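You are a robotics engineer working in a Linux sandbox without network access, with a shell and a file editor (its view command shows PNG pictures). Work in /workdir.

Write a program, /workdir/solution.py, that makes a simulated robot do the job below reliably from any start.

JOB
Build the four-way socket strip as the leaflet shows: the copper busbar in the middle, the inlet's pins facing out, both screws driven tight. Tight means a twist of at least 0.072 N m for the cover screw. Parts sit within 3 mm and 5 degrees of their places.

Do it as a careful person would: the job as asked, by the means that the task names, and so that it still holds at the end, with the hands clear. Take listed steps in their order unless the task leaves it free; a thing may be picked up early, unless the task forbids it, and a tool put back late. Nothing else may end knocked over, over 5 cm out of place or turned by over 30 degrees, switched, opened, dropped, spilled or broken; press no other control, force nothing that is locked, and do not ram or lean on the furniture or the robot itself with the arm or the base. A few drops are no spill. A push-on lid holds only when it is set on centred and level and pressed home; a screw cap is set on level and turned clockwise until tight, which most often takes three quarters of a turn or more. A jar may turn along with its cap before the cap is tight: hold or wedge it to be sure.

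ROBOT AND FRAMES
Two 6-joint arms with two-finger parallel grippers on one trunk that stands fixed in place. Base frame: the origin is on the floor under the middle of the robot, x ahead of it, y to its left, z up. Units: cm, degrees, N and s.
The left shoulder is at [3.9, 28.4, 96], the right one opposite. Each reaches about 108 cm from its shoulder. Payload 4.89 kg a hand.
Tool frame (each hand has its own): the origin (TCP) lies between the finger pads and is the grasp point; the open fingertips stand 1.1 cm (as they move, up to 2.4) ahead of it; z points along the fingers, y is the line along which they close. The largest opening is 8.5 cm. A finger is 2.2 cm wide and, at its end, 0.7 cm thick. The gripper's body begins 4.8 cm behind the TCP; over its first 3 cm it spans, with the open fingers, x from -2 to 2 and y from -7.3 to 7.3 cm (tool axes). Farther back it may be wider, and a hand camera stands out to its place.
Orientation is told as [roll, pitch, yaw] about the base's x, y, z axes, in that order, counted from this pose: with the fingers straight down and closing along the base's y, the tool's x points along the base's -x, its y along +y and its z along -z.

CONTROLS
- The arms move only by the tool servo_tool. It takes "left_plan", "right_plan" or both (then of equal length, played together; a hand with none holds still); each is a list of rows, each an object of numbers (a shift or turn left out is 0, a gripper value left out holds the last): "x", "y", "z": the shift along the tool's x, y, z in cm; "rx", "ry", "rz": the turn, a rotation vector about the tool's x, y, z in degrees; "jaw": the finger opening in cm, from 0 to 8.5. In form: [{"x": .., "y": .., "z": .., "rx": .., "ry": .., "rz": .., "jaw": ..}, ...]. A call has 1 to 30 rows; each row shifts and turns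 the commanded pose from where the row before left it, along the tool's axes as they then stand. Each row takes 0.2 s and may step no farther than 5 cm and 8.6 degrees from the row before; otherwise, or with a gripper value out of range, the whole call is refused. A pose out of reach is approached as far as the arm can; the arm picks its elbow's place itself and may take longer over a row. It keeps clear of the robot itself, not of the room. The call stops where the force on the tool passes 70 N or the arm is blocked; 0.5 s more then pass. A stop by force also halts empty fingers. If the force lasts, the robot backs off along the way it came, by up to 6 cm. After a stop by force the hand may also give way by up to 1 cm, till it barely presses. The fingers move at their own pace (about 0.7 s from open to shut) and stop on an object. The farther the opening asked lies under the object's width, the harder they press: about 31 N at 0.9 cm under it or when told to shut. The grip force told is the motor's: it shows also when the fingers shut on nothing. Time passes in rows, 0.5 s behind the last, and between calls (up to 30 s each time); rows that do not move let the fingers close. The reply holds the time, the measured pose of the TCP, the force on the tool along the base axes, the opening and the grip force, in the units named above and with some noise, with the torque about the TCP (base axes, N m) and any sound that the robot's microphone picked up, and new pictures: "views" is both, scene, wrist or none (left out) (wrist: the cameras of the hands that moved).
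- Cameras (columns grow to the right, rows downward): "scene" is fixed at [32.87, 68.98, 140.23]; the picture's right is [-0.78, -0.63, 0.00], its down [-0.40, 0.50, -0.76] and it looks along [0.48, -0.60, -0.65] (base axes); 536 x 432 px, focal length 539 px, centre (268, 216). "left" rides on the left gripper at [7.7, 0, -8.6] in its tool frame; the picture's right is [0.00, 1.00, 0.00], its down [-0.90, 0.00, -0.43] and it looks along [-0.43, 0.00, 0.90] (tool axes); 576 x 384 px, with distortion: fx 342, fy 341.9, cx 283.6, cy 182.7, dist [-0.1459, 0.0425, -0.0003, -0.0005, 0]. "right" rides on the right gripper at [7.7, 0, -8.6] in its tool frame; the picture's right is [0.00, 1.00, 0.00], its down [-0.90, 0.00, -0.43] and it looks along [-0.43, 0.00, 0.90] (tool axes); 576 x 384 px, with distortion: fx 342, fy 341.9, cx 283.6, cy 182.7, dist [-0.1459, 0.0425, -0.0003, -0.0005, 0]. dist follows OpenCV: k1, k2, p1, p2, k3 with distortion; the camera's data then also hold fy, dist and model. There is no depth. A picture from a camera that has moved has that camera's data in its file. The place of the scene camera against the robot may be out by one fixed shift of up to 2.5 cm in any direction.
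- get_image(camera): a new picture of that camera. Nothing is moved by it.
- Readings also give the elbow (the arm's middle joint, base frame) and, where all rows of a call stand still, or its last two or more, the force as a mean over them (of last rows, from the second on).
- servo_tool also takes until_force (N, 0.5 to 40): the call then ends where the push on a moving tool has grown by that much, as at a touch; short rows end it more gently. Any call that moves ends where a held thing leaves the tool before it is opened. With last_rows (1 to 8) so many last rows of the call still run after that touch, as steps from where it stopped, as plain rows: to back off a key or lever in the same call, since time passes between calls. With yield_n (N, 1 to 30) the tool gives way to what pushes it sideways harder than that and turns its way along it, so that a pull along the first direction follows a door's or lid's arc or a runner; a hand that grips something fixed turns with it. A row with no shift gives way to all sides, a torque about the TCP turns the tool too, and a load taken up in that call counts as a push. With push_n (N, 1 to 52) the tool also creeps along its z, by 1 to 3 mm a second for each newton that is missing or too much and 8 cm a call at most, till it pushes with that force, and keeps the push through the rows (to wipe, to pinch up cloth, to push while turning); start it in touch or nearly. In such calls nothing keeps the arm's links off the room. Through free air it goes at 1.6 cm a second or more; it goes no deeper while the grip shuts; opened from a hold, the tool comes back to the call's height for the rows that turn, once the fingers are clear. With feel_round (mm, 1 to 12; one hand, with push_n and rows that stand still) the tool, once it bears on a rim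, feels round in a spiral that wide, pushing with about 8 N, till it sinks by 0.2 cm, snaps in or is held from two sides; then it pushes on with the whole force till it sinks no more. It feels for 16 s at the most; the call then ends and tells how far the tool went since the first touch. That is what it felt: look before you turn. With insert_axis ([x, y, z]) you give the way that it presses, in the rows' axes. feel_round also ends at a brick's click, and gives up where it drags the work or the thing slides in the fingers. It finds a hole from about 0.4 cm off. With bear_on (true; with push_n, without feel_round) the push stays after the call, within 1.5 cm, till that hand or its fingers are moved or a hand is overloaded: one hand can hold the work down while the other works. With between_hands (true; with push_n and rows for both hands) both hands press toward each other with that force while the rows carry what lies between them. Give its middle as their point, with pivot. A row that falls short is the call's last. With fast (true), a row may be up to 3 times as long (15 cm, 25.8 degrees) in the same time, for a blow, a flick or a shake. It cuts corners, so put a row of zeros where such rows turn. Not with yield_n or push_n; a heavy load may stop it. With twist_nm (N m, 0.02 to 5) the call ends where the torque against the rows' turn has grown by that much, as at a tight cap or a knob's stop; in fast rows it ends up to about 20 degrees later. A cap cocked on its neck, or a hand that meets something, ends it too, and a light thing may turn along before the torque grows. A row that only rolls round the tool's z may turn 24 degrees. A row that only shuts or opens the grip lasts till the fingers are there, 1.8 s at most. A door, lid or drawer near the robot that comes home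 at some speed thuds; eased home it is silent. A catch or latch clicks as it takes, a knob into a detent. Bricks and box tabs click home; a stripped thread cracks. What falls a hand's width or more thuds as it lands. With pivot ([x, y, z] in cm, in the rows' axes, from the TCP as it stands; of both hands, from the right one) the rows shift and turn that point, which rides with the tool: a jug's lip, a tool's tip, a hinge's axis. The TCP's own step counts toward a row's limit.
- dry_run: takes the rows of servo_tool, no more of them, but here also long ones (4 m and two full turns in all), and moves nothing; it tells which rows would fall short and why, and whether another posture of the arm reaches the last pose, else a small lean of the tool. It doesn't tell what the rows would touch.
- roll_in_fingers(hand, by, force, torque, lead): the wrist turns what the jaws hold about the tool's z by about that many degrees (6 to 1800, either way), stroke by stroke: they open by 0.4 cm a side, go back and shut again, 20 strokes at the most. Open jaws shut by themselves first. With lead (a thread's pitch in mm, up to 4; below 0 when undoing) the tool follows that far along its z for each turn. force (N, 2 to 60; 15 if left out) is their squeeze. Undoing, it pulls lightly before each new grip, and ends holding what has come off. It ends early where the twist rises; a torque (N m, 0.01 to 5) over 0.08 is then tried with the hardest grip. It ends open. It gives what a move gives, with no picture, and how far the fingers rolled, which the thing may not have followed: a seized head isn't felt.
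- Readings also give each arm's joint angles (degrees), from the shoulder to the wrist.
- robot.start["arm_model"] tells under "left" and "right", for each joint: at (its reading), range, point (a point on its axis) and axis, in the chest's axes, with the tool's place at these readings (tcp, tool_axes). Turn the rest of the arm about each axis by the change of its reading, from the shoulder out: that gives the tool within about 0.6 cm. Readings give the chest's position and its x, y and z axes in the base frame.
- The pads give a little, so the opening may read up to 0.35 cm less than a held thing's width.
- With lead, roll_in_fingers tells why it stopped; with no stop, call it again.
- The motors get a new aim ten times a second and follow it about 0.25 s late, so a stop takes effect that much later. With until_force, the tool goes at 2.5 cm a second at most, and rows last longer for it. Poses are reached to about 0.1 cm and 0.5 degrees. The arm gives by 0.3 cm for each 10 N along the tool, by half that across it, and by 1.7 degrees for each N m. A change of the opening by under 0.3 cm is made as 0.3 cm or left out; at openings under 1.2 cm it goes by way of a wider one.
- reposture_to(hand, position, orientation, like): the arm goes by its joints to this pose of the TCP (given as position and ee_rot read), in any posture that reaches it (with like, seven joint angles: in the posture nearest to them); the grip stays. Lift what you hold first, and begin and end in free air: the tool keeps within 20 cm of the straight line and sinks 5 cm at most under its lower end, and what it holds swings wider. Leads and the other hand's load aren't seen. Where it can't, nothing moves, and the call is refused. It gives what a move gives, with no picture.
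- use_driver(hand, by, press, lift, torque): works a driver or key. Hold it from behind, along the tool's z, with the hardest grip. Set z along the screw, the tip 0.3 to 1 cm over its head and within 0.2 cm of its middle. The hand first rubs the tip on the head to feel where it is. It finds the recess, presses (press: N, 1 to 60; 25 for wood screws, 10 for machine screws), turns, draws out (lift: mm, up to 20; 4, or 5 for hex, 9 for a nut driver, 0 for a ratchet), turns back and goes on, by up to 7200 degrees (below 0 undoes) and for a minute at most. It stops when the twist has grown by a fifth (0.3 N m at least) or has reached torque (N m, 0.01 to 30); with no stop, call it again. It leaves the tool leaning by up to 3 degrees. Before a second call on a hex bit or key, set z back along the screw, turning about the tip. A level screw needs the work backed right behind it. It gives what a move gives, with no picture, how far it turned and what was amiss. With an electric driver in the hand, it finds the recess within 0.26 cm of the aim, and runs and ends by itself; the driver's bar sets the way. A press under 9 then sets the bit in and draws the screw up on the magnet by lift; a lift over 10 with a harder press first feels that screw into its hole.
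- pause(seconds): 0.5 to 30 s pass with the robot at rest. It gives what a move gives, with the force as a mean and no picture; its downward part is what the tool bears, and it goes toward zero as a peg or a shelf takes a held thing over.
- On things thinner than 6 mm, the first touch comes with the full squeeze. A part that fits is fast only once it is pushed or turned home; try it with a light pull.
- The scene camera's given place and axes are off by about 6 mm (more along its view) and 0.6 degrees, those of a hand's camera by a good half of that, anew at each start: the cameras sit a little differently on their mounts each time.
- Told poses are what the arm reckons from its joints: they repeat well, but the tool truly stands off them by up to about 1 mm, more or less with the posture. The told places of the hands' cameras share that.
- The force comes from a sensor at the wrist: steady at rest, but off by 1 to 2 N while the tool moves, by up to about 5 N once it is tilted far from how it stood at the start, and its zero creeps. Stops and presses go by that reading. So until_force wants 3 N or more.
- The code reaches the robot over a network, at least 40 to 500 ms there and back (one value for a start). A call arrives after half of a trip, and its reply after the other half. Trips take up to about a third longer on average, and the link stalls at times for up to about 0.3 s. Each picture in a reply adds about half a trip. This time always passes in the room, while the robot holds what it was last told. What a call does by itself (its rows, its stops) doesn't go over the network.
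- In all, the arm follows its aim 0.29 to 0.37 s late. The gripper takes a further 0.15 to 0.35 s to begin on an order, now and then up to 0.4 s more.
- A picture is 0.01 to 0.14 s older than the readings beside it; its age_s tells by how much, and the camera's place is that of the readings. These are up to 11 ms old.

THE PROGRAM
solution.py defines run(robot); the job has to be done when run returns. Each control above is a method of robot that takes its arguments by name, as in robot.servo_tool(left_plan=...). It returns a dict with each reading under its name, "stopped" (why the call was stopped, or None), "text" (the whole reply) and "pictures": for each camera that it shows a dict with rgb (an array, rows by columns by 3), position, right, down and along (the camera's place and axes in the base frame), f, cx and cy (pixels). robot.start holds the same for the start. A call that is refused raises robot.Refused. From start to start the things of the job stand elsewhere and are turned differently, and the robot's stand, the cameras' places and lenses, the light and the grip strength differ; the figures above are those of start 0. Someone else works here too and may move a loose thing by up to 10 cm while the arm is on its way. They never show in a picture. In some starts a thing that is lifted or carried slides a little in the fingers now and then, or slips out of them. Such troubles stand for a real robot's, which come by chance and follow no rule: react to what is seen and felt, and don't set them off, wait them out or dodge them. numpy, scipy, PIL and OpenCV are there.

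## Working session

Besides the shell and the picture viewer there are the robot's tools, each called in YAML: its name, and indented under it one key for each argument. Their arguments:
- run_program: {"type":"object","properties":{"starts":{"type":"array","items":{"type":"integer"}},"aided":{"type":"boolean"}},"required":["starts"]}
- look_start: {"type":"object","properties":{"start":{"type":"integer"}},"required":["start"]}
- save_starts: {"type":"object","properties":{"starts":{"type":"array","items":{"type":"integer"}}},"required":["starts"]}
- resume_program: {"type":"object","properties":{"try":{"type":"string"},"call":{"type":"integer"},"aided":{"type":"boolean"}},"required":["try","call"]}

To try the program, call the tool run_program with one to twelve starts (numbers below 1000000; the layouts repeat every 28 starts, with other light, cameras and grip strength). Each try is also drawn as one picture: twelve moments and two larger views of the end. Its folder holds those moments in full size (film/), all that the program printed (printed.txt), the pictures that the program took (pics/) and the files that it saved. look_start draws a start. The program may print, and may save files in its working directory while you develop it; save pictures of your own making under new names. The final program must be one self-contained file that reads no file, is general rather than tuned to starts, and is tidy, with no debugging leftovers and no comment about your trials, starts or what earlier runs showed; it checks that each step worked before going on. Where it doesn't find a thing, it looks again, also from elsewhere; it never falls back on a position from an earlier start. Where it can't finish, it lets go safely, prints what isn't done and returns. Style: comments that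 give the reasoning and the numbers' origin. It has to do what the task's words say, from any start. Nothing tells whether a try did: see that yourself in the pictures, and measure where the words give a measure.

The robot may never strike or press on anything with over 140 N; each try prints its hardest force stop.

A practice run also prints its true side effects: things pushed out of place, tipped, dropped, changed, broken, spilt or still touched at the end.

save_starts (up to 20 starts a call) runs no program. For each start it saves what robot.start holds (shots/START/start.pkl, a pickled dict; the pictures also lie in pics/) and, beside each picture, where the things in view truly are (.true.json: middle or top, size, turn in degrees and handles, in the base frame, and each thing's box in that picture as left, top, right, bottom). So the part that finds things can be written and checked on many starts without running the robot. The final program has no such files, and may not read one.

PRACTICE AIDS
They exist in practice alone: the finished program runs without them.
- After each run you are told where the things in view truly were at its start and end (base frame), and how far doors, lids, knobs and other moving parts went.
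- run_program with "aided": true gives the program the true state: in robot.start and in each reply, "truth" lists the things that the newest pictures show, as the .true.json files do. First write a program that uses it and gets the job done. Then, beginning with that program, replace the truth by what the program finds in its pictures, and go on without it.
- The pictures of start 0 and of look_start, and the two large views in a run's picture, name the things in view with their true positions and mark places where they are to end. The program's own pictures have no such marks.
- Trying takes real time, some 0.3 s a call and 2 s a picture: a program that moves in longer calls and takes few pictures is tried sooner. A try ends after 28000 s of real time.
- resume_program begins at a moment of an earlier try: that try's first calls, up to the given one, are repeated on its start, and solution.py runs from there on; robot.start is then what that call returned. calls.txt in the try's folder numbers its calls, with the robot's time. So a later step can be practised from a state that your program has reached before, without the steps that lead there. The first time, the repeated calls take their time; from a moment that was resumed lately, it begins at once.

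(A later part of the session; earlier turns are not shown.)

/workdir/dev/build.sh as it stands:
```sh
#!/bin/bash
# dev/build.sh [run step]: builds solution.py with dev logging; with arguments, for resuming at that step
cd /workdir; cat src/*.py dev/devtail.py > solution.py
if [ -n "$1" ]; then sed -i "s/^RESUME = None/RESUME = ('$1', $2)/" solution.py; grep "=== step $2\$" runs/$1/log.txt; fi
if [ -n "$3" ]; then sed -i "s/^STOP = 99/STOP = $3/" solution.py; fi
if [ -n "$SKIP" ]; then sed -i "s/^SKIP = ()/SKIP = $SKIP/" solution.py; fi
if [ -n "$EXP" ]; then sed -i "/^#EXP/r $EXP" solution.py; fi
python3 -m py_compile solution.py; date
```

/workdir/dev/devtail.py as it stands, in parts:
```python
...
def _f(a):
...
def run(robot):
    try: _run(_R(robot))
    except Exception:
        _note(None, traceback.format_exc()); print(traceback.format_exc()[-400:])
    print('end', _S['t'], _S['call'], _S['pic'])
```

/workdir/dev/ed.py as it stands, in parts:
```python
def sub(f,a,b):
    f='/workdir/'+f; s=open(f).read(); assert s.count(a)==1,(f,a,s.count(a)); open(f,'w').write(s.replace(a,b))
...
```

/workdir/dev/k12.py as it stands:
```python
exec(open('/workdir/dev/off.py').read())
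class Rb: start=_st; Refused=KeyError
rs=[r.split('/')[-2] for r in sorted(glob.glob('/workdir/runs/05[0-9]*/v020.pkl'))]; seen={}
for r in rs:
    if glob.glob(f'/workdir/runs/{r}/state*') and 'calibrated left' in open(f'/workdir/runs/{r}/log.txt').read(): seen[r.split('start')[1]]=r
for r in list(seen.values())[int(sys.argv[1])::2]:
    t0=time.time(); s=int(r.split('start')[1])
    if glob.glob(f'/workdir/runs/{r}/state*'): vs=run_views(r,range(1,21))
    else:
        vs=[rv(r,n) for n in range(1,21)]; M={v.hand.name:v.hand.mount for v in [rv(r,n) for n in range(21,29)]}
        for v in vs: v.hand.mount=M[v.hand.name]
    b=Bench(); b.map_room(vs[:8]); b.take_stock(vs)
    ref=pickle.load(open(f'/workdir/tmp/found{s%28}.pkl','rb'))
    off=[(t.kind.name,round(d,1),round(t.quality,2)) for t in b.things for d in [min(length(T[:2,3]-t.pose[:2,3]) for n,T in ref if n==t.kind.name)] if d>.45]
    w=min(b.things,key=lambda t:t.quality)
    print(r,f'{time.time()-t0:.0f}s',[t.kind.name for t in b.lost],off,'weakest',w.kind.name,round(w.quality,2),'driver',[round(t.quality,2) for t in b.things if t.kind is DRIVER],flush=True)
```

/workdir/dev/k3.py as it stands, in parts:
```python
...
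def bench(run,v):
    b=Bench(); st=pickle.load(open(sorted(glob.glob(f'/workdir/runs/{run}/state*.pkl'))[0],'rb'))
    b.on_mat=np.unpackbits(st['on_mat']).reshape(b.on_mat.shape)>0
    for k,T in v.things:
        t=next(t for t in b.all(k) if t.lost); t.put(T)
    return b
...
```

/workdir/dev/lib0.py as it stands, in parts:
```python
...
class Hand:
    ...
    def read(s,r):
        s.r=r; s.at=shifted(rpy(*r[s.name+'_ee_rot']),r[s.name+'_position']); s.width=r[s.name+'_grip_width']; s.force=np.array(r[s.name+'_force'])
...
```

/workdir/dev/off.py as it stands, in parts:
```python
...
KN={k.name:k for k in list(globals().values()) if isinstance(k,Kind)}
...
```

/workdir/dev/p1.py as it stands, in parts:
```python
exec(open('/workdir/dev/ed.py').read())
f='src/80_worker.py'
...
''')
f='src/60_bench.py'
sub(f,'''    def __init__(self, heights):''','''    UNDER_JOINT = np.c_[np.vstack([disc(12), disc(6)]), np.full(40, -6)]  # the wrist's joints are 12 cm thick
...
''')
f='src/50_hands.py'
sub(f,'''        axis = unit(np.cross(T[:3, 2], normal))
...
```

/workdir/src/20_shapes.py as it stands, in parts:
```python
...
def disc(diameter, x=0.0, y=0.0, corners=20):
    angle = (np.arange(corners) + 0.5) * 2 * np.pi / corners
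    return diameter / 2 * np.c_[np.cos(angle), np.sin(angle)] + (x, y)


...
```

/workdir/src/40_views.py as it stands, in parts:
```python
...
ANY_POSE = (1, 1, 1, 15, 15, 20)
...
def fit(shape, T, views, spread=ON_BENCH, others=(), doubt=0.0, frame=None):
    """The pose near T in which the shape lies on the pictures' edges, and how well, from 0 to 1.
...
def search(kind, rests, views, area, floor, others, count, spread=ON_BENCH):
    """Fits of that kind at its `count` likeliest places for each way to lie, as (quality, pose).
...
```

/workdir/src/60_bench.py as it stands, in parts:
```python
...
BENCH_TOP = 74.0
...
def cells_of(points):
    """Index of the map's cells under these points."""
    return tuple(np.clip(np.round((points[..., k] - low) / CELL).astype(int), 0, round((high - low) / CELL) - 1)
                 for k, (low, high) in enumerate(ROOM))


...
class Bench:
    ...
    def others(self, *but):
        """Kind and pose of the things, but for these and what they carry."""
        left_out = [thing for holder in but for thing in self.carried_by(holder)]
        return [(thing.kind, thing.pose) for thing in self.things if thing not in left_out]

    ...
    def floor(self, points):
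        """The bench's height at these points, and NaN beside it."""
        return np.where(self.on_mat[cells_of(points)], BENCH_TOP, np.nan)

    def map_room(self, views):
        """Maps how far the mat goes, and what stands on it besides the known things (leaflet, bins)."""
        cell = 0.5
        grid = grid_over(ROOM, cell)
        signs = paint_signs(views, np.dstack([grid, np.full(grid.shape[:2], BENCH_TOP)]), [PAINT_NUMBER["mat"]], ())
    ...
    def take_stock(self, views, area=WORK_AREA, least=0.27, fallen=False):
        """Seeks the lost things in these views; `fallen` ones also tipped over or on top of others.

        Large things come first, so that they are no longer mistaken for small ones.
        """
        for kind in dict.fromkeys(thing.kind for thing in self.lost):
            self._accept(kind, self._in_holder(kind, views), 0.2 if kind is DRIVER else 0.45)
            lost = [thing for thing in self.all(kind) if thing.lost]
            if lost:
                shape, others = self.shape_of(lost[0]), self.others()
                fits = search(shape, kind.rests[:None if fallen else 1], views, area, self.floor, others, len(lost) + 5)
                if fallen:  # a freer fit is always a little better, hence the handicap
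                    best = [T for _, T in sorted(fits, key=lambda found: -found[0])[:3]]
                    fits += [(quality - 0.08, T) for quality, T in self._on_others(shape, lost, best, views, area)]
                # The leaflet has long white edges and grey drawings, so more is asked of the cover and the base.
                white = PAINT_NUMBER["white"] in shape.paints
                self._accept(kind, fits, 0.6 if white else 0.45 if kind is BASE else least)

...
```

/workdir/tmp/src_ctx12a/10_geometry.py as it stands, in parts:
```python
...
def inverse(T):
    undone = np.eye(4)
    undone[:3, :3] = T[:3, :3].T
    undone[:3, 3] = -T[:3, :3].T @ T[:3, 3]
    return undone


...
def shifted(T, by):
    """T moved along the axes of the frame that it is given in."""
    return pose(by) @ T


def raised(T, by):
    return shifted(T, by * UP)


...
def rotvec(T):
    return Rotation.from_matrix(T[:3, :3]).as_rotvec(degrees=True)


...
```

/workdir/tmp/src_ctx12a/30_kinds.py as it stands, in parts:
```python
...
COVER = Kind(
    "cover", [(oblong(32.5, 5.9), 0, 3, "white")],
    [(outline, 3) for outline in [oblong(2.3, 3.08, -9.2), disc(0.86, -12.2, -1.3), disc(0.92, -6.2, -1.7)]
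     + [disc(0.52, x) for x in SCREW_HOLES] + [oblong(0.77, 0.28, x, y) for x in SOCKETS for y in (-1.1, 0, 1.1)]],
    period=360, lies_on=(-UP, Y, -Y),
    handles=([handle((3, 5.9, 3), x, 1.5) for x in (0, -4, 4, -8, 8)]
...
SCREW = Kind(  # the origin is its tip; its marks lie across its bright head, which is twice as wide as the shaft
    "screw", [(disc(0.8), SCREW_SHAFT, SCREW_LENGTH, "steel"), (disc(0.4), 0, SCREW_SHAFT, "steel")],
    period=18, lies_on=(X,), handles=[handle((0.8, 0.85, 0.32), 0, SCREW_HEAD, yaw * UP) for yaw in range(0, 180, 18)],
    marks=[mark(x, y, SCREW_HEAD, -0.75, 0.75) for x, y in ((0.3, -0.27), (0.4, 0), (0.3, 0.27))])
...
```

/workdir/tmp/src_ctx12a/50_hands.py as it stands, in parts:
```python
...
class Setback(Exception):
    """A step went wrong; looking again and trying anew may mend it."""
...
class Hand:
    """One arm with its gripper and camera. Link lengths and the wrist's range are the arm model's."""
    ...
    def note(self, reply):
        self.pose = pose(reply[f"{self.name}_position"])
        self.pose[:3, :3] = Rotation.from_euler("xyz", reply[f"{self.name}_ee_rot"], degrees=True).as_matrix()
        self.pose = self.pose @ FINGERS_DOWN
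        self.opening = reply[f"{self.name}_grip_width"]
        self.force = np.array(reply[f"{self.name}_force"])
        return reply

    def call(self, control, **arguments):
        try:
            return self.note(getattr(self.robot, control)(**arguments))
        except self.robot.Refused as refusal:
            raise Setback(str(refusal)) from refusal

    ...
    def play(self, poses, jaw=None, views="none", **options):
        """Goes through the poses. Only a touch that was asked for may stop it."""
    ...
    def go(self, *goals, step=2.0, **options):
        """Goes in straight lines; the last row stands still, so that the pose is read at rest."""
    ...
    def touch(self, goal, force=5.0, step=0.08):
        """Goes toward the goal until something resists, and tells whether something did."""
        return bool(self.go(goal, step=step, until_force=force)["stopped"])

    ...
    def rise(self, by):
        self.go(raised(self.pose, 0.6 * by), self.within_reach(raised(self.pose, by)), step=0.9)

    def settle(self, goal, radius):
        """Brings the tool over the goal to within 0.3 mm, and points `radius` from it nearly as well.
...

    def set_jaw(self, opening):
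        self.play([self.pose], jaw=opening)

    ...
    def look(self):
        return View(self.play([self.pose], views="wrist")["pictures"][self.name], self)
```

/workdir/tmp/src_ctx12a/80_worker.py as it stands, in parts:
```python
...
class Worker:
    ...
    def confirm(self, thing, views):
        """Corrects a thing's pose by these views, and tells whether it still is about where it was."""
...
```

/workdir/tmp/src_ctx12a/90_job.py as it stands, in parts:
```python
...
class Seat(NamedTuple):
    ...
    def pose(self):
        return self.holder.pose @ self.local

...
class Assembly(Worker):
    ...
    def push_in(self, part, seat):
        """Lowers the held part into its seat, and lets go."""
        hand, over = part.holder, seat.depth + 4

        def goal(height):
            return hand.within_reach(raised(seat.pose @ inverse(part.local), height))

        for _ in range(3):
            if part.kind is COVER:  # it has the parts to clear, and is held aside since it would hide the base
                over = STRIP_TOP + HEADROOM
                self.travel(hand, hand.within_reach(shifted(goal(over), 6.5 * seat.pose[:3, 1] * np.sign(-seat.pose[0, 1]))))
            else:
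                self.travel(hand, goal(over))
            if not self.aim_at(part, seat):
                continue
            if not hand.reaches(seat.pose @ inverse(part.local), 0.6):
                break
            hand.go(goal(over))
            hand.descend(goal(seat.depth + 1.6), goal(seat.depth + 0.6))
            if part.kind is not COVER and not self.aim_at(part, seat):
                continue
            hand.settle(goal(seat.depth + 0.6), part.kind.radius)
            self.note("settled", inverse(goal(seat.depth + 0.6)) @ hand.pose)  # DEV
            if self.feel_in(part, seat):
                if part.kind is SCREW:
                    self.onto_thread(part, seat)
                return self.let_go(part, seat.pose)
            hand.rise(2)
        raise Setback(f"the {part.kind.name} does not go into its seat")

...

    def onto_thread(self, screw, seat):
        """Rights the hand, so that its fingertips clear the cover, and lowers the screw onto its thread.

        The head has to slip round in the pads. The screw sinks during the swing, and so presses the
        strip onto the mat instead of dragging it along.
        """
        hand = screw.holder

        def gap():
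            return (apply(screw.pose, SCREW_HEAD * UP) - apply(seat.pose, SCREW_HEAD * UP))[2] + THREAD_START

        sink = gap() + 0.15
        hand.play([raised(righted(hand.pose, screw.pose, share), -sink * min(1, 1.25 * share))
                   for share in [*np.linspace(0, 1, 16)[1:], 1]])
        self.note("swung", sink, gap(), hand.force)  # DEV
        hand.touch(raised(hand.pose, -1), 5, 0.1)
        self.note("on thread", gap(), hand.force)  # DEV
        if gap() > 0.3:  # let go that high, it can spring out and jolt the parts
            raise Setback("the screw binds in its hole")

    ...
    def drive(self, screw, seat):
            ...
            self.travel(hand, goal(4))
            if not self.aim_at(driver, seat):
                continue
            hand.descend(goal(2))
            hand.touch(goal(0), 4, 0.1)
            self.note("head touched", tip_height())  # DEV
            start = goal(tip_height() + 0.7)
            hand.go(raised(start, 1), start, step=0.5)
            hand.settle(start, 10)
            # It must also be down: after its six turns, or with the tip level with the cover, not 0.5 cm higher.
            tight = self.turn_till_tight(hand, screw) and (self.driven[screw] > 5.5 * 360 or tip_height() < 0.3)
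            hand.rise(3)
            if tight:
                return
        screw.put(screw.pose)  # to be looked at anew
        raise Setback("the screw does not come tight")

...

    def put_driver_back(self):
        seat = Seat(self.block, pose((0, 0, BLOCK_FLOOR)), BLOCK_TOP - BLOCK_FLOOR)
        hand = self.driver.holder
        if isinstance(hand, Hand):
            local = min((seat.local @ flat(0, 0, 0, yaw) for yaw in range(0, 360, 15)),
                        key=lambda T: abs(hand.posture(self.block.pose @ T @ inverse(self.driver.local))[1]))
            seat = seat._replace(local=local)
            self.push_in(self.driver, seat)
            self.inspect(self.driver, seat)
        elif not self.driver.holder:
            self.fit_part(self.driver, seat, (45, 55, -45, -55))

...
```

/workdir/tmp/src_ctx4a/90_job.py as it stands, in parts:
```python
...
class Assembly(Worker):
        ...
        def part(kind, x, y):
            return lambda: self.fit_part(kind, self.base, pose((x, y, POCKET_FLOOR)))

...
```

```bash
cd /workdir; cat tmp/k12.txt; cat > /tmp/e.py <<'E'
exec(open('/workdir/dev/ed.py').read())
sub('src/90_job.py','''                if part.kind is SCREW:
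                    self.onto_thread(part, seat)
''','''                if part.kind is SCREW:
                    self.onto_thread(part, seat)
                if part.kind is COVER:
                    self.rub_home(hand)
''')
sub('src/90_job.py','''    def onto_thread(self, screw, seat):
''','''    def rub_home(self, hand):
        """Rubs the cover round within its play, since the edge of a hole may rest on the rocker's shoulder.

        The push is light, or it would not slip. The arm's give takes up most of the circle.
        """
        circle = disc(1, corners=16)
        way = [circle[0] / 2, *circle, circle[0], circle[0] / 2, (0, 0), (0, 0)]
        for _ in range(2):
            hand.play([shifted(hand.pose, np.r_[at, 0]) for at in way], push_n=4)
            self.note("rubbed", hand.pose, hand.force)  # DEV

    def onto_thread(self, screw, seat):
''')
E
python3 /tmp/e.py
cat > dev/e24.py <<'E'
def _exp(self,*a):
    r=self.robot.pause(seconds=.5)
    for h in self.hands: h.note(r)
    hand=self.driving_hand; start=hand.pose
    def show(n):
        r=hand.call('pause',seconds=.6)
        print(n, np.round((hand.pose-start)[:3,3],2), np.round(rotvec(hand.pose@inverse(start)),1), np.round(hand.force,1), r[hand.name+'_moment'])
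    show('start')
    for z in (.3,.6,1,2,3):
        hand.go(raised(start,z),step=.5); show(z)
    hand.look()
Assembly.drive=_exp
E
EXP=dev/e24.py dev/build.sh 058_start87 21 22; sed -n 922,932p runs/058_start87/calls.txt | cut -c1-150; tail -12 runs/058_start87/log.txt | cut -c1-200
```

```text
050_start0 64s [] [] weakest insert 0.45 driver [np.float64(0.52)]
050_start20 64s [] [] weakest insert 0.47 driver [np.float64(0.56)]
050_start26 67s [] [] weakest screw block 0.42 driver [np.float64(0.49)]
051_start36 67s [] [] weakest screwdriver 0.45 driver [np.float64(0.45)]
051_start39 71s [] [] weakest screw 0.37 driver [np.float64(0.5)]
051_start47 68s [] [] weakest insert 0.5 driver [np.float64(0.58)]
051_start55 69s [] [] weakest rocker 0.47 driver [np.float64(0.54)]
051_start62 65s [] [] weakest screw block 0.43 driver [np.float64(0.49)]
051_start76 62s [] [] weakest inlet 0.35 driver [np.float64(0.57)]
058_start111 72s [] [] weakest screw 0.45 driver [np.float64(0.56)]
058_start84 64s [] [] weakest copper busbar 0.53 driver [np.float64(0.54)]
058_start86 68s [] [] weakest screw block 0.45 driver [np.float64(0.47)]
058_start89 61s [] [] weakest rocker 0.47 driver [np.float64(0.52)]
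059_start93 64s [] [] weakest shutter 0.4 driver [np.float64(0.5)]
050_start10 63s [] [] weakest cutout 0.49 driver [np.float64(0.54)]
050_start24 68s ['cutout'] [] weakest screwdriver 0.42 driver [np.float64(0.42)]
050_start8 68s [] [] weakest rocker 0.41 driver [np.float64(0.46)]
051_start38 67s [] [] weakest rocker 0.36 driver [np.float64(0.43)]
2658s c912 p266 === step 21
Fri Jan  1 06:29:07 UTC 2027
922 2679.6 s servo_tool
923 2739.8 s use_driver
924 2789.6 s use_driver
925 2843.2 s use_driver
926 2849.5 s use_driver
927 2851.3 s servo_tool
928 2855.5 s servo_tool
929 2856.5 s servo_tool
930 2858.2 s servo_tool
931 2860.7 s servo_tool
932 2861.7 s servo_tool
2850s c926 p267    >> turned: 4.0
2850s c926 p267    >> stopped: the twist has grown
2850s c926 p267 drove 4.00 -0.06 2.23
2851s c927 p267 === step 22
2856s c929 p268 held screwdriver 0.59 [0.00 -0.00 -0.04 | -0.0 0.0 0.1]
2856s c929 p268 confirm screwdriver's block 0.59 [-0.08 -0.18 0.00 | 0.0 -0.0 -0.0] 0.59 0.59
2862s c932 p269 held screwdriver 0.59 [0.00 0.00 -0.00 | -0.0 0.0 -0.1]
2862s c932 p269 confirm screwdriver's block 0.56 [-0.02 0.07 0.00 | 0.0 -0.0 -0.1] 0.56 0.56
2873s c937 p269 settled [-0.04 0.01 -0.04 | -0.1 0.1 0.4]
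2890s c940 p269 touch gap 0.07 [-0.00 -0.05 -0.07 | -0.3 0.2 -0.1] [0.4, 0.2, -0.2]
2913s c948 p272 confirm screwdriver's block 0.56 [0.03 0.06 0.00 | -0.0 -0.0 0.4] 0.56 0.56
2913s c948 p272 inspect screwdriver 0.60 [0.09 0.07 -0.13 | 0.5 -0.1 0.0] True 0.60 0.59
```

resume_program:
  try: "058_start87"
  call: 926
  aided: true

```text
start 87: the program ran to its end; ended at 2927 s after 33 calls; force stops 0; side effects: none; picture: runs/062_start87/film.png
truly, at the start (base frame, cm): strip base middle [76.9, -21.5, 75.7], turned -89.0 degrees; brass busbar middle [74.5, 12.0, 75.2], turned -71.0 degrees; copper busbar middle [81.3, 14.4, 75.2], turned -71.0 degrees; brass busbar middle [77.9, 13.2, 75.2], turned -71.0 degrees; socket insert middle [65.6, 2.1, 75.1], turned 160.0 degrees; safety shutter middle [67.6, -30.3, 74.5], turned 114.0 degrees; socket insert middle [91.7, 9.4, 75.1], turned 4.0 degrees; safety shutter middle [101.1, -36.5, 74.5], turned -52.0 degrees; socket insert middle [65.3, -6.1, 75.1], turned -17.0 degrees; safety shutter middle [66.8, -62.6, 74.5], turned -139.0 degrees; socket insert middle [64.2, 23.6, 75.1], turned 38.0 degrees; safety shutter middle [62.1, -36.6, 74.5], turned -54.0 degrees; power inlet middle [60.7, -28.0, 75.2], turned -77.0 degrees; overload cutout middle [81.4, -41.0, 75.8], turned 29.0 degrees; surge block middle [69.6, -40.9, 75.1], turned 37.0 degrees; rocker unit middle [76.1, -46.0, 75.9], turned 10.0 degrees
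truly, at the end (base frame, cm): strip base middle [76.8, -21.6, 75.7], turned -89.0 degrees; brass busbar middle [78.3, -26.4, 75.2], turned -88.0 degrees; copper busbar middle [76.9, -26.4, 75.2], turned 91.0 degrees; brass busbar middle [75.5, -26.4, 75.2], turned -89.0 degrees; socket insert middle [76.8, -24.2, 75.5], turned 91.0 degrees; safety shutter middle [77.0, -33.0, 76.9], turned 90.0 degrees; socket insert middle [76.7, -19.8, 75.5], turned -89.0 degrees; safety shutter middle [76.8, -24.2, 76.9], turned -89.0 degrees; socket insert middle [77.1, -33.0, 75.5], turned -89.0 degrees; socket insert middle [77.0, -28.6, 75.5], turned -89.0 degrees; power inlet middle [76.4, -6.6, 75.6], turned -89.0 degrees; overload cutout middle [75.2, -9.5, 76.2], turned 92.0 degrees; rocker unit middle [76.6, -12.4, 76.3], turned 91.0 degrees; strip cover middle [76.8, -21.6, 76.2], turned -89.0 degrees; cover screw middle [77.1, -36.3, 76.9], turned -5.0 degrees; cover screw middle [76.6, -15.4, 76.9], turned -115.0 degrees
start [0. 0. 0.] [0. 0. 0.] [-0.3  0.6 -0.9] [-0.1, -0.03, -0.1]
0.3 [-0.01  0.01  0.18] [ 0.1 -0.1  0.1] [ 0.   0.8 -4.2] [-0.02, -0.02, -0.03]
0.6 [-0.05 -0.08  0.68] [-0.   0.   0.2] [ 0.1  0.3 -1.3] [-0.05, 0.02, 0.01]
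1 [0.   0.02 0.95] [-0.   0.  -0.3] [-0.2  0.  -1.2] [-0.01, -0.04, 0.01]
2 [0.01 0.02 2.06] [-0.1 -0.1  0.2] [-0.4  0.3 -1.4] [-0.05, -0.07, 0.0]
3 [0.01 0.03 2.97] [-0.1 -0.1  0.2] [ 0.   0.6 -1.5] [-0.08, 0.0, 0.0]
end 2927.3 945 272
```

```bash
cd /workdir; tail -12 tmp/k12.txt; grep -n "rub_home" src/*.py; cat > dev/e24.py <<'E'
def _exp(self,screw,seat):
    r=self.robot.pause(seconds=.5) if 0 else None
    hand=self.driving_hand
    for h in self.hands: h.note(_START)
    start=hand.pose
    def show(n):
        r=hand.call('pause',seconds=.6)
        print(n, np.round((hand.pose-start)[:3,3],2), np.round(rotvec(hand.pose@inverse(start)),1), np.round(hand.force,1), r[hand.name+'_moment'])
    hand.rise(3); show('risen')
    v=hand.look(); T,q=fit(self.cover.kind,self.cover.pose,[v],ANY_POSE,self.bench.others(self.cover,self.base),.7); print(q,_f(inverse(self.cover.pose)@T))
    try: print(self.confirm(self.base,[v]))
    except Setback as e: print(e)
    raise KeyError
Assembly.drive=_exp
_hi0=Hand.__init__
def _hi1(self,robot,name):
    global _START
    if name=='left': _START=robot.start
    _hi0(self,robot,name)
Hand.__init__=_hi1
E
EXP=dev/e24.py dev/build.sh 058_start87 21 22
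```

```text
050_start8 68s [] [] weakest rocker 0.41 driver [np.float64(0.46)]
051_start38 67s [] [] weakest rocker 0.36 driver [np.float64(0.43)]
051_start42 67s [] [] weakest screw 0.44 driver [np.float64(0.55)]
058_start54 69s [] [] weakest screwdriver 0.45 driver [np.float64(0.45)]
051_start56 68s [] [] weakest insert 0.42 driver [np.float64(0.54)]
051_start73 69s [] [] weakest screw 0.46 driver [np.float64(0.5)]
058_start100 69s [] [] weakest rocker 0.39 driver [np.float64(0.55)]
059_start81 68s [] [] weakest screw block 0.35 driver [np.float64(0.55)]
058_start85 66s [] [('cutout', np.float64(55.7), np.float64(0.4))] weakest cutout 0.4 driver [np.float64(0.65)]
058_start87 46s [] [] weakest screw block 0.39 driver [np.float64(0.56)]
058_start91 57s [] [] weakest insert 0.44 driver [np.float64(0.57)]
059_start99 54s ['rocker'] [('screw', np.float64(0.7), np.float64(0.3))] weakest screw 0.3 driver [np.float64(0.53)]
src/90_job.py:119:                    self.rub_home(hand)
src/90_job.py:151:    def rub_home(self, hand):
2658s c912 p266 === step 21
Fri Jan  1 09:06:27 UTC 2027
```

resume_program:
  try: "058_start87"
  call: 926
  aided: true

```text
start 87: the program ran to its end; ended at 2854 s after 3 calls; force stops 0; side effects: way driver is still touched; picture: runs/063_start87/film.png
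truly, at the start (base frame, cm): strip base middle [76.9, -21.5, 75.7], turned -89.0 degrees; brass busbar middle [74.5, 12.0, 75.2], turned -71.0 degrees; copper busbar middle [81.3, 14.4, 75.2], turned -71.0 degrees; brass busbar middle [77.9, 13.2, 75.2], turned -71.0 degrees; socket insert middle [65.6, 2.1, 75.1], turned 160.0 degrees; safety shutter middle [67.6, -30.3, 74.5], turned 114.0 degrees; socket insert middle [91.7, 9.4, 75.1], turned 4.0 degrees; safety shutter middle [101.1, -36.5, 74.5], turned -52.0 degrees; socket insert middle [65.3, -6.1, 75.1], turned -17.0 degrees; safety shutter middle [66.8, -62.6, 74.5], turned -139.0 degrees; socket insert middle [64.2, 23.6, 75.1], turned 38.0 degrees; safety shutter middle [62.1, -36.6, 74.5], turned -54.0 degrees; power inlet middle [60.7, -28.0, 75.2], turned -77.0 degrees; overload cutout middle [81.4, -41.0, 75.8], turned 29.0 degrees; surge block middle [69.6, -40.9, 75.1], turned 37.0 degrees; rocker unit middle [76.1, -46.0, 75.9], turned 10.0 degrees
truly, at the end (base frame, cm): strip base middle [76.7, -22.1, 75.7], turned -88.0 degrees; brass busbar middle [78.3, -26.8, 75.2], turned -88.0 degrees; copper busbar middle [76.9, -26.9, 75.2], turned 92.0 degrees; brass busbar middle [75.5, -26.9, 75.2], turned -88.0 degrees; socket insert middle [76.8, -24.7, 75.5], turned 92.0 degrees; safety shutter middle [77.1, -33.4, 76.9], turned 92.0 degrees; socket insert middle [76.7, -20.3, 75.5], turned -89.0 degrees; safety shutter middle [76.8, -24.7, 76.9], turned -88.0 degrees; socket insert middle [77.1, -33.5, 75.5], turned -88.0 degrees; safety shutter middle [76.7, -20.3, 76.9], turned -89.0 degrees; socket insert middle [77.0, -29.1, 75.5], turned -88.0 degrees; safety shutter middle [76.9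, -29.1, 76.9], turned -88.0 degrees; power inlet middle [76.3, -7.1, 75.6], turned -88.0 degrees; overload cutout middle [75.1, -9.9, 76.2], turned 92.0 degrees; rocker unit middle [76.5, -12.9, 76.3], turned 92.0 degrees; pilot lens middle [74.9, -16.0, 76.2], turned 102.0 degrees
risen [ 0.   -0.04  2.93] [ 0.3 -0.1  0.4] [-0.4  2.  -4.8] [0.13, -0.06, -0.01]
0.9102814365780832 [0.56 -0.01 0.03 | 2.3 -0.0 0.1]
True
(_R(robot))
         ~~~~^^^^^^^^^^^
  File "solution.py", line 2053, in run
    Assembly(robot).work()
    ~~~~~~~~~~~~~~~~~~~~^^
  File "solution.py", line 2041, in work
    setback = self.attempt(step)
  File "solution.py", line 2029, in attempt
    step()
    ~~~~^^
  File "solution.py", line 2124, in f
    step()
    ~~~~^^
  File "solution.py", line 2146, in _exp
    raise KeyError
KeyError

end 2853.7 915 267
```

```bash
cd /workdir; cat > /tmp/e.py <<'E'
import re
s=open('/workdir/dev/e24.py').read()
a=s.index("    hand.rise(3); show"); b=s.index("    raise KeyError")
s=s[:a]+'''    hand.go(raised(start,.8),step=.4)
    for k in range(6): show(k)
    hand.rise(3); show('risen')
'''+s[b:].replace("raise KeyError","raise SystemExit")
open('/workdir/dev/e24.py','w').write(s.replace("raise SystemExit","raise KeyError"))
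E
python3 /tmp/e.py; sed -i 's/print(traceback.format_exc()\[-400:\])/print(traceback.format_exc()[-160:])/' dev/devtail.py; EXP=dev/e24.py dev/build.sh 058_start87 21 22
```

```text
2658s c912 p266 === step 21
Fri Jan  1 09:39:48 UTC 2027
```

resume_program:
  try: "058_start87"
  call: 926
  aided: true

```text
start 87: the program ran to its end; ended at 2862 s after 9 calls; force stops 0; side effects: way driver is still touched; picture: runs/064_start87/film.png
truly, at the start (base frame, cm): strip base middle [76.9, -21.5, 75.7], turned -89.0 degrees; brass busbar middle [74.5, 12.0, 75.2], turned -71.0 degrees; copper busbar middle [81.3, 14.4, 75.2], turned -71.0 degrees; brass busbar middle [77.9, 13.2, 75.2], turned -71.0 degrees; socket insert middle [65.6, 2.1, 75.1], turned 160.0 degrees; safety shutter middle [67.6, -30.3, 74.5], turned 114.0 degrees; socket insert middle [91.7, 9.4, 75.1], turned 4.0 degrees; safety shutter middle [101.1, -36.5, 74.5], turned -52.0 degrees; socket insert middle [65.3, -6.1, 75.1], turned -17.0 degrees; safety shutter middle [66.8, -62.6, 74.5], turned -139.0 degrees; socket insert middle [64.2, 23.6, 75.1], turned 38.0 degrees; safety shutter middle [62.1, -36.6, 74.5], turned -54.0 degrees; power inlet middle [60.7, -28.0, 75.2], turned -77.0 degrees; overload cutout middle [81.4, -41.0, 75.8], turned 29.0 degrees; surge block middle [69.6, -40.9, 75.1], turned 37.0 degrees; rocker unit middle [76.1, -46.0, 75.9], turned 10.0 degrees
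truly, at the end (base frame, cm): strip base middle [76.8, -21.6, 75.7], turned -89.0 degrees; safety shutter middle [77.0, -33.0, 76.9], turned 92.0 degrees; safety shutter middle [76.8, -24.2, 76.9], turned -89.0 degrees; safety shutter middle [76.7, -19.8, 76.9], turned -89.0 degrees; safety shutter middle [76.9, -28.6, 76.9], turned -89.0 degrees; power inlet middle [76.4, -6.6, 75.6], turned -89.0 degrees; rocker unit middle [76.6, -12.4, 76.3], turned 91.0 degrees; pilot lens middle [74.9, -15.5, 76.2], turned 102.0 degrees; strip cover middle [76.8, -21.6, 76.2], turned -89.0 degrees; cover screw middle [77.1, -36.3, 76.9], turned -5.0 degrees; cover screw middle [76.6, -15.4, 76.9], turned -115.0 degrees; cross screwdriver middle [77.2, -36.3, 88.9], turned 180.0 degrees; screw holder middle [87.8, -43.0, 74.8], turned -90.0 degrees; screwdriver holder middle [93.5, -54.5, 76.7], turned -87.0 degrees; leaflet middle [109.4, -7.9, 87.3], turned -95.0 degrees
0 [-0.04 -0.01  0.65] [0.4 0.  0.4] [ 0.   2.2 -4.4] [0.15, 0.0, -0.02]
1 [-0.05 -0.06  0.75] [-0.   0.   0.5] [ 0.1  0.2 -1.3] [-0.05, 0.0, 0.01]
2 [-0.05 -0.06  0.75] [-0.   0.   0.5] [ 0.2  0.3 -1.2] [-0.06, 0.02, 0.01]
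3 [-0.05 -0.06  0.75] [-0.   0.   0.5] [ 0.   0.3 -1.5] [-0.07, -0.01, 0.0]
4 [-0.05 -0.06  0.75] [-0.   0.   0.5] [ 0.   0.2 -1.4] [-0.07, -0.02, 0.01]
5 [-0.05 -0.06  0.75] [-0.   0.   0.5] [-0.1  0.3 -1.4] [-0.05, -0.03, 0.03]
risen [-0.04 -0.02  3.76] [-0.   0.   0.5] [-0.1  0.  -1.3] [0.01, -0.02, 0.02]
 attempt
    step()
    ~~~~^^
  File "solution.py", line 2124, in f
    step()
    ~~~~^^
  File "solution.py", line 2145, in _exp
    raise KeyError
KeyError

end 2861.7 921 266
```

```bash
cd /workdir; cat > /tmp/e.py <<'E'
exec(open('/workdir/dev/ed.py').read())
sub('src/90_job.py','''            hand.settle(start, 10)
''','''            hand.settle(start, 10)
            load = hand.weigh(0.5)
''')
sub('src/90_job.py','''            hand.rise(3)
            if tight:
''','''            self.draw_out(hand, load)
            if tight:
''')
sub('src/90_job.py','''    def put_driver_back(self):
''','''    def draw_out(self, hand, load):
        """Lifts the screwdriver off a screw; `load` is what the hand bears with it alone.

        The bit may stick in the recess and take the strip's end along, which weighs 3.5 N. So it is
        lifted just clear, and given time to come loose.
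        """
        down = hand.pose
        for _ in range(3):
            hand.go(raised(down, 0.8), step=0.4)
            if any(hand.weigh(1.5) < load + 1.8 for _ in range(4)):
                self.note("drawn out", load, hand.force)  # DEV
                return hand.rise(3)
            hand.touch(down, 8)
        raise Setback("the screwdriver sticks in the screw")

    def put_driver_back(self):
''')
sub('src/50_hands.py','''    def set_jaw(self, opening):
''','''    def weigh(self, seconds):
        """The downward force on the tool, as a mean over that time at rest."""
        self.call("pause", seconds=seconds)
        return -self.force[2]

    def set_jaw(self, opening):
''')
E
python3 /tmp/e.py; grep -n "no hand can take" -B6 -A6 runs/058_start99/log.txt | cut -c1-220; cat src/70_grasps.py
```

```text
163-1146s c433 p120 settled [0.01 -0.00 0.00 | -0.3 -0.0 -0.1]
164-1152s c434 p120 touch gap 0.03 [0.02 0.07 -0.03 | 0.2 0.1 -0.1] [1.4, 0.0, 1.7]
165-1171s c442 p123 confirm base 0.67 [-0.02 0.00 -0.00 | 0.0 0.0 -0.1] 0.67 0.67
166-1171s c442 p123 inspect surge block 0.66 [0.07 -0.01 -0.04 | -0.4 -2.1 0.1] True 0.66 0.66
167-1171s c442 p123 === step 13
168-1171s c442 p123 plan cutout None
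169:1171s c442 p123 SETBACK no hand can take the cutout where it lies
170-1189s c447 p125 looked for cutout 0.42 True ['cutout']
171-1249s c469 p135 looked for cutout 0.30 ('0.35', '[116.20 -21.24 74.00 | -0.0 -0.0 96.0]') []
172-1249s c469 p135 plan cutout None
173:1249s c469 p135 SETBACK no hand can take the cutout where it lies
174-1263s c473 p137 looked for cutout 0.42 True ['cutout']
175-1334s c497 p148 looked for cutout 0.30 ('0.74', '[94.17 -20.68 74.00 | 0.0 0.0 29.1]') []
176-1334s c497 p148 plan cutout right tool[-0.0, 0.0, 3.3] open 3.4 goal[77.8, 4.7, 77.7] yt[2.0, -0.0]
177-1342s c499 p149 confirm cutout 0.74 [0.06 0.04 0.00 | -0.0 0.0 -1.5] 0.74 0.74
178-1350s c503 p149 gripped cutout 1.41 1.40 [-0.01 0.00 -0.08 | 0.1 -0.0 0.3]
179-1356s c506 p150 held cutout 0.81 [-0.05 0.01 0.00 | -0.0 0.0 0.0]
--
270-1786s c674 p189 swung 0.83 -0.05 [-1.5, -2.2, 3.0]
271-1787s c675 p189 on thread -0.05 [0.1, 0.3, 0.2]
272-1806s c683 p192 confirm base 0.84 [0.05 0.10 -0.00 | 0.0 -0.0 -0.1] 0.84 0.84
273-1806s c683 p192 head [-0.0, 0.06, 0.34] 0.71
274-1806s c683 p192 === step 19
275-1806s c683 p192 plan screw None
276:1806s c683 p192 SETBACK no hand can take the screw where it lies
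277-1824s c690 p195 looked for screw 0.42 True ['screw']
278-1887s c714 p206 looked for screw 0.30 True ['screw']
279-1967s c750 p222 SETBACK the screw is nowhere to be seen
280-1990s c756 p225 looked for screw 0.42 True ['screw']
281-2052s c780 p236 looked for screw 0.30 True ['screw']
282-2116s c805 p247 looked for screw 0.30 True ['screw']


# ---------------------------------------------------------------------------------------------
# Choosing a grasp
# ---------------------------------------------------------------------------------------------

UPRIGHT = (0, -10, 10, -20, 20)  # tilts at which the camera still judges a seat well
ANY_TILT = (0, -15, 15, -25, 25, -35, 35, -42, 42, -47, 47, 55)
RELEASE = 0.55  # by which the jaws open to let go; a change under 0.3 is not made truly
SKEWS = (-15, 15, -30, 30, -45, 45, -60, 60)
DEPTHS = (0.45, 0.52, 0.7, 0.85, 1.0, 1.3, 1.7, 2.2, 2.8, 3.5)  # of the fingertips under a handle's top
PAD = np.array([(x, 0, -back) for x in np.arange(-1.05, 1.1, 0.1) for back in np.arange(0.05, 3.7, 0.1)])


class Grasp(NamedTuple):
    hand: Hand
    tool: np.ndarray  # in the thing's frame as it lies
    held: np.ndarray  # the thing in the tool's frame, once the jaws have squared it
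    width: float
    opening: float  # on the way in
    goal: np.ndarray


@functools.cache
def pad_places(half_length, deepest, tilt, depths):
    """Ways to lay a pad on a face that it may go down by `deepest`.

    Each is (merit, place of the pad's tip along the face and in height over its top). The merit
    grows with the area touched, up to the 4 square cm beyond which the grip is no firmer.
    """
    pad, places = apply(tool_pose((0, 0, 0), 0, tilt), PAD)[:, ::2], []
    for depth in sorted({min(depth, deepest) for depth in depths}):
        height = 1.1 * abs(math.sin(math.radians(tilt))) - depth
        on = pad[pad[:, 1] + height < 0, 0]
        for share in (0, -0.35, 0.35, -0.7, 0.7) if len(on) else ():
            along = share * half_length - on.mean()
            area = 0.01 * np.sum(np.abs(on + along) < half_length)
            if area > min(0.3, 0.25 * half_length * deepest):
                places.append((0.5 * math.log(min(area, 4)) - 0.6 * abs(share), along, height))
    return places


def holds(thing, tilts, skews):
    """Ways to grip a thing as it lies, best first: (merit, tool pose, width, normal of the gripped faces)."""
    T, found = thing.pose, []
    underside = apply(T, thing.kind.hull)[:, 2].min()
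    most_level = min(abs((T @ frame)[2, 1]) for frame, _ in thing.kind.handles)
    for rank, (frame, size) in enumerate(thing.kind.handles):
        frame = T @ frame
        if abs(frame[2, 1]) > min(most_level + 0.15, 0.5):
            continue
        centre, yaw = frame[:3, 3], yaw_and_tilt(frame)[0]
        half_length, half_height = (np.abs(axis @ frame[:3, :3]) @ size / 2 for axis in (flat(0, 0, 0, yaw)[:3, 0], UP))
        low = centre[2] + half_height - underside < 0.9  # a screw is taken with the fingertips on the mat
        foot, top = ((underside + 0.02, centre[2] + 0.1) if low
                     else (max(centre[2] - half_height, underside + 0.25), centre[2] + half_height))
        off_balance = length((centre - thing.middle)[:2]) + 0.1 * (rank > 0) + 10 * abs(frame[2, 1])
        for tilt, flip, skew in itertools.product(tilts, (0, 180), skews):
            lean = tool_pose((0, 0, 0), yaw + flip + skew, tilt)
            missed = sum(length(rotvec(inverse(lean) @ tool)) < 12 for tool in thing.missed_with)
            # Jaws that come askew meet the thing while they are wider open, and so stand higher.
            first_met = min(8.5, (size[1] + 2.2 * math.sin(math.radians(abs(skew)))) / math.cos(math.radians(skew)))
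            depths = DEPTHS[-1:] if low else [d for d in DEPTHS if d > 0.44 + tip_reach(size[1]) - tip_reach(first_met)]
            for merit, along, height in pad_places(round(half_length, 2), round(top - foot, 2), tilt, tuple(depths)):
                tip = tool_pose((along, 0, top + height), 0, tilt) @ pose((0, 0, -tip_reach(size[1])))
                found.append((merit - 0.12 * off_balance - (tilt / 50) ** 2 - abs(skew) / 30 - missed,
                              flat(*centre[:2], 0, yaw + flip + skew) @ tip, size[1], frame[:3, 1] * (-1 if flip else 1)))
    return sorted(found, key=lambda hold: -hold[0])


def plan_grasp(bench, hands, thing, goals, tilts=ANY_TILT, skews=(0,), tightest=0.3, tilt_cost=0.0,
               allows=lambda hand, there, goal: True):
    """The best grasp with which a hand can take the thing and leave it at one of the goals.

    With a skew the jaws come at the thing askew and square it as they shut, which lets a leaning
    hand reach farther. `tightest` is the least room that the fingers need at the goal, and
    `allows` may ask more of the tool's pose there.
    """
    with_it, without_it = bench.obstacles(), bench.obstacles(thing)
    best, best_merit = None, -np.inf

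    def room(obstacles, hand, T, opening, least):
        """A bonus of up to 0.5 for the room around the hand; minus infinity if it has none."""
        return next((bonus for margin, gap, bonus in ((0.75, 0.12, 0.5), (0.3, 0.12, 0.35), (0.1, 0.12, 0.25), (0, 0, 0))
                     if margin >= least and obstacles.admit(hand, T, opening, margin, gap)), -np.inf)

    for merit, tool, width, normal in holds(thing, tilts, skews):
        if merit + 1.1 < best_merit:
            break
        able = [hand for hand in hands if hand.reaches(tool)]
        if not able or not without_it.admit(able[0], tool, width, 0.1, 0.12):
            continue
        squaring = turn_between(normal, tool[:3, 1])
        held = inverse(tool) @ turned(thing.pose, squaring, apply(tool, tip_reach(width) * UP))
        slacks = (2.5, 4, 6) if length(squaring) > 10 else (2, 1.4, 0.9)
        for hand in able:
            openings = [width + slack for slack in slacks if width + slack < 8.6]
            bonus, opening = max((room(with_it, hand, tool, opening, 0.3), opening) for opening in openings)
            for goal in goals:
                there = goal @ inverse(held)
                total = merit + bonus - tilt_cost * abs(yaw_and_tilt(there)[1]) + 0.1 * hand.is_out
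                if total + 0.5 > best_merit and hand.can_work_at(there) and allows(hand, there, goal):
                    total += room(without_it, hand, there, width + RELEASE, tightest)
                    total -= 0.0005 * abs(hand.posture(tool)[1] - hand.posture(there)[1])
                    if total > best_merit:
                        best, best_merit = Grasp(hand, inverse(thing.pose) @ tool, held, width, opening, goal), total
    return best
```

```bash
cd /workdir; export OMP_NUM_THREADS=1 OPENBLAS_NUM_THREADS=1; cp -r src tmp/src_ctx13a; cat > /tmp/e.py <<'E'
exec(open('/workdir/dev/ed.py').read())
sub('src/60_bench.py','''        return np.where(self.on_mat[cells_of(points)], BENCH_TOP, np.nan)
''','''        return np.where(self.on_mat[cells_of(points)], BENCH_TOP, np.nan)

    def open_floor(self, points):
        """Likewise, but NaN also from 3 cm behind the clutter's foot, where the leaflet's drawings seem to lie."""
        return np.where(self.clutter[cells_of(points)] < BENCH_TOP + 9, self.floor(points), np.nan)
''')
sub('src/60_bench.py','''                fits = search(shape, kind.rests[:None if fallen else 1], views, area, self.floor, others, len(lost) + 5)
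''','''                floor = self.floor if kind.radius > 3.5 else self.open_floor  # a large thing may itself be the clutter
                fits = search(shape, kind.rests[:None if fallen else 1], views, area, floor, others, len(lost) + 5)
''')
E
python3 /tmp/e.py
python3 - <<'E'
exec(open('/workdir/dev/off.py').read())
print({k.name:round(k.radius,1) for k in KN.values()})
E
sed -e "s#b=Bench(); b.map_room(vs\[:8\]); b.take_stock(vs)#b=Bench(); b.map_room(vs[:8]); b.take_stock(vs[:8]); b.map_room(vs[:8]); [t.lose() for t in b.stock]; b.take_stock(vs)#" -e "s#^for r in list(seen.values()).*#for r in sys.argv[1:]:#" dev/k12.py > dev/k22.py
(timeout 560 python3 dev/k22.py 050_start24 058_start85 051_start39 051_start76 > tmp/o1.txt 2>&1 &) ; timeout 560 python3 dev/k22.py 059_start99 058_start99 059_start81 058_start54 > tmp/o2.txt 2>&1; sleep 15; cat tmp/o1.txt tmp/o2.txt
```

```text
{'base': np.float64(16.3), 'copper busbar': np.float64(7.2), 'brass busbar': np.float64(7.2), 'insert': np.float64(3.3), 'shutter': np.float64(2.0), 'surge block': np.float64(1.4), 'cutout': np.float64(2.1), 'pilot lens': np.float64(1.8), 'rocker': np.float64(2.6), 'inlet': np.float64(2.0), 'cover': np.float64(16.6), 'screw': np.float64(1.2), 'screwdriver': np.float64(7.2), "screwdriver's block": np.float64(5.6), 'screw block': np.float64(5.2), 'busbar rack': np.float64(9.7)}
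050_start24 93s [] [('cutout', np.float64(48.8), np.float64(0.29))] weakest cutout 0.29 driver [np.float64(0.42)]
058_start85 95s [] [] weakest insert 0.49 driver [np.float64(0.65)]
051_start39 98s [] [] weakest screw 0.37 driver [np.float64(0.5)]
051_start76 85s [] [] weakest inlet 0.35 driver [np.float64(0.57)]
059_start99 93s [] [('screw', np.float64(0.7), np.float64(0.3))] weakest screw 0.3 driver [np.float64(0.53)]
058_start99 95s [] [('cutout', np.float64(21.1), np.float64(0.37)), ('screw', np.float64(3.5), np.float64(0.32))] weakest screw 0.32 driver [np.float64(0.48)]
059_start81 97s [] [] weakest screw block 0.35 driver [np.float64(0.55)]
058_start54 88s [] [] weakest screwdriver 0.45 driver [np.float64(0.45)]
```

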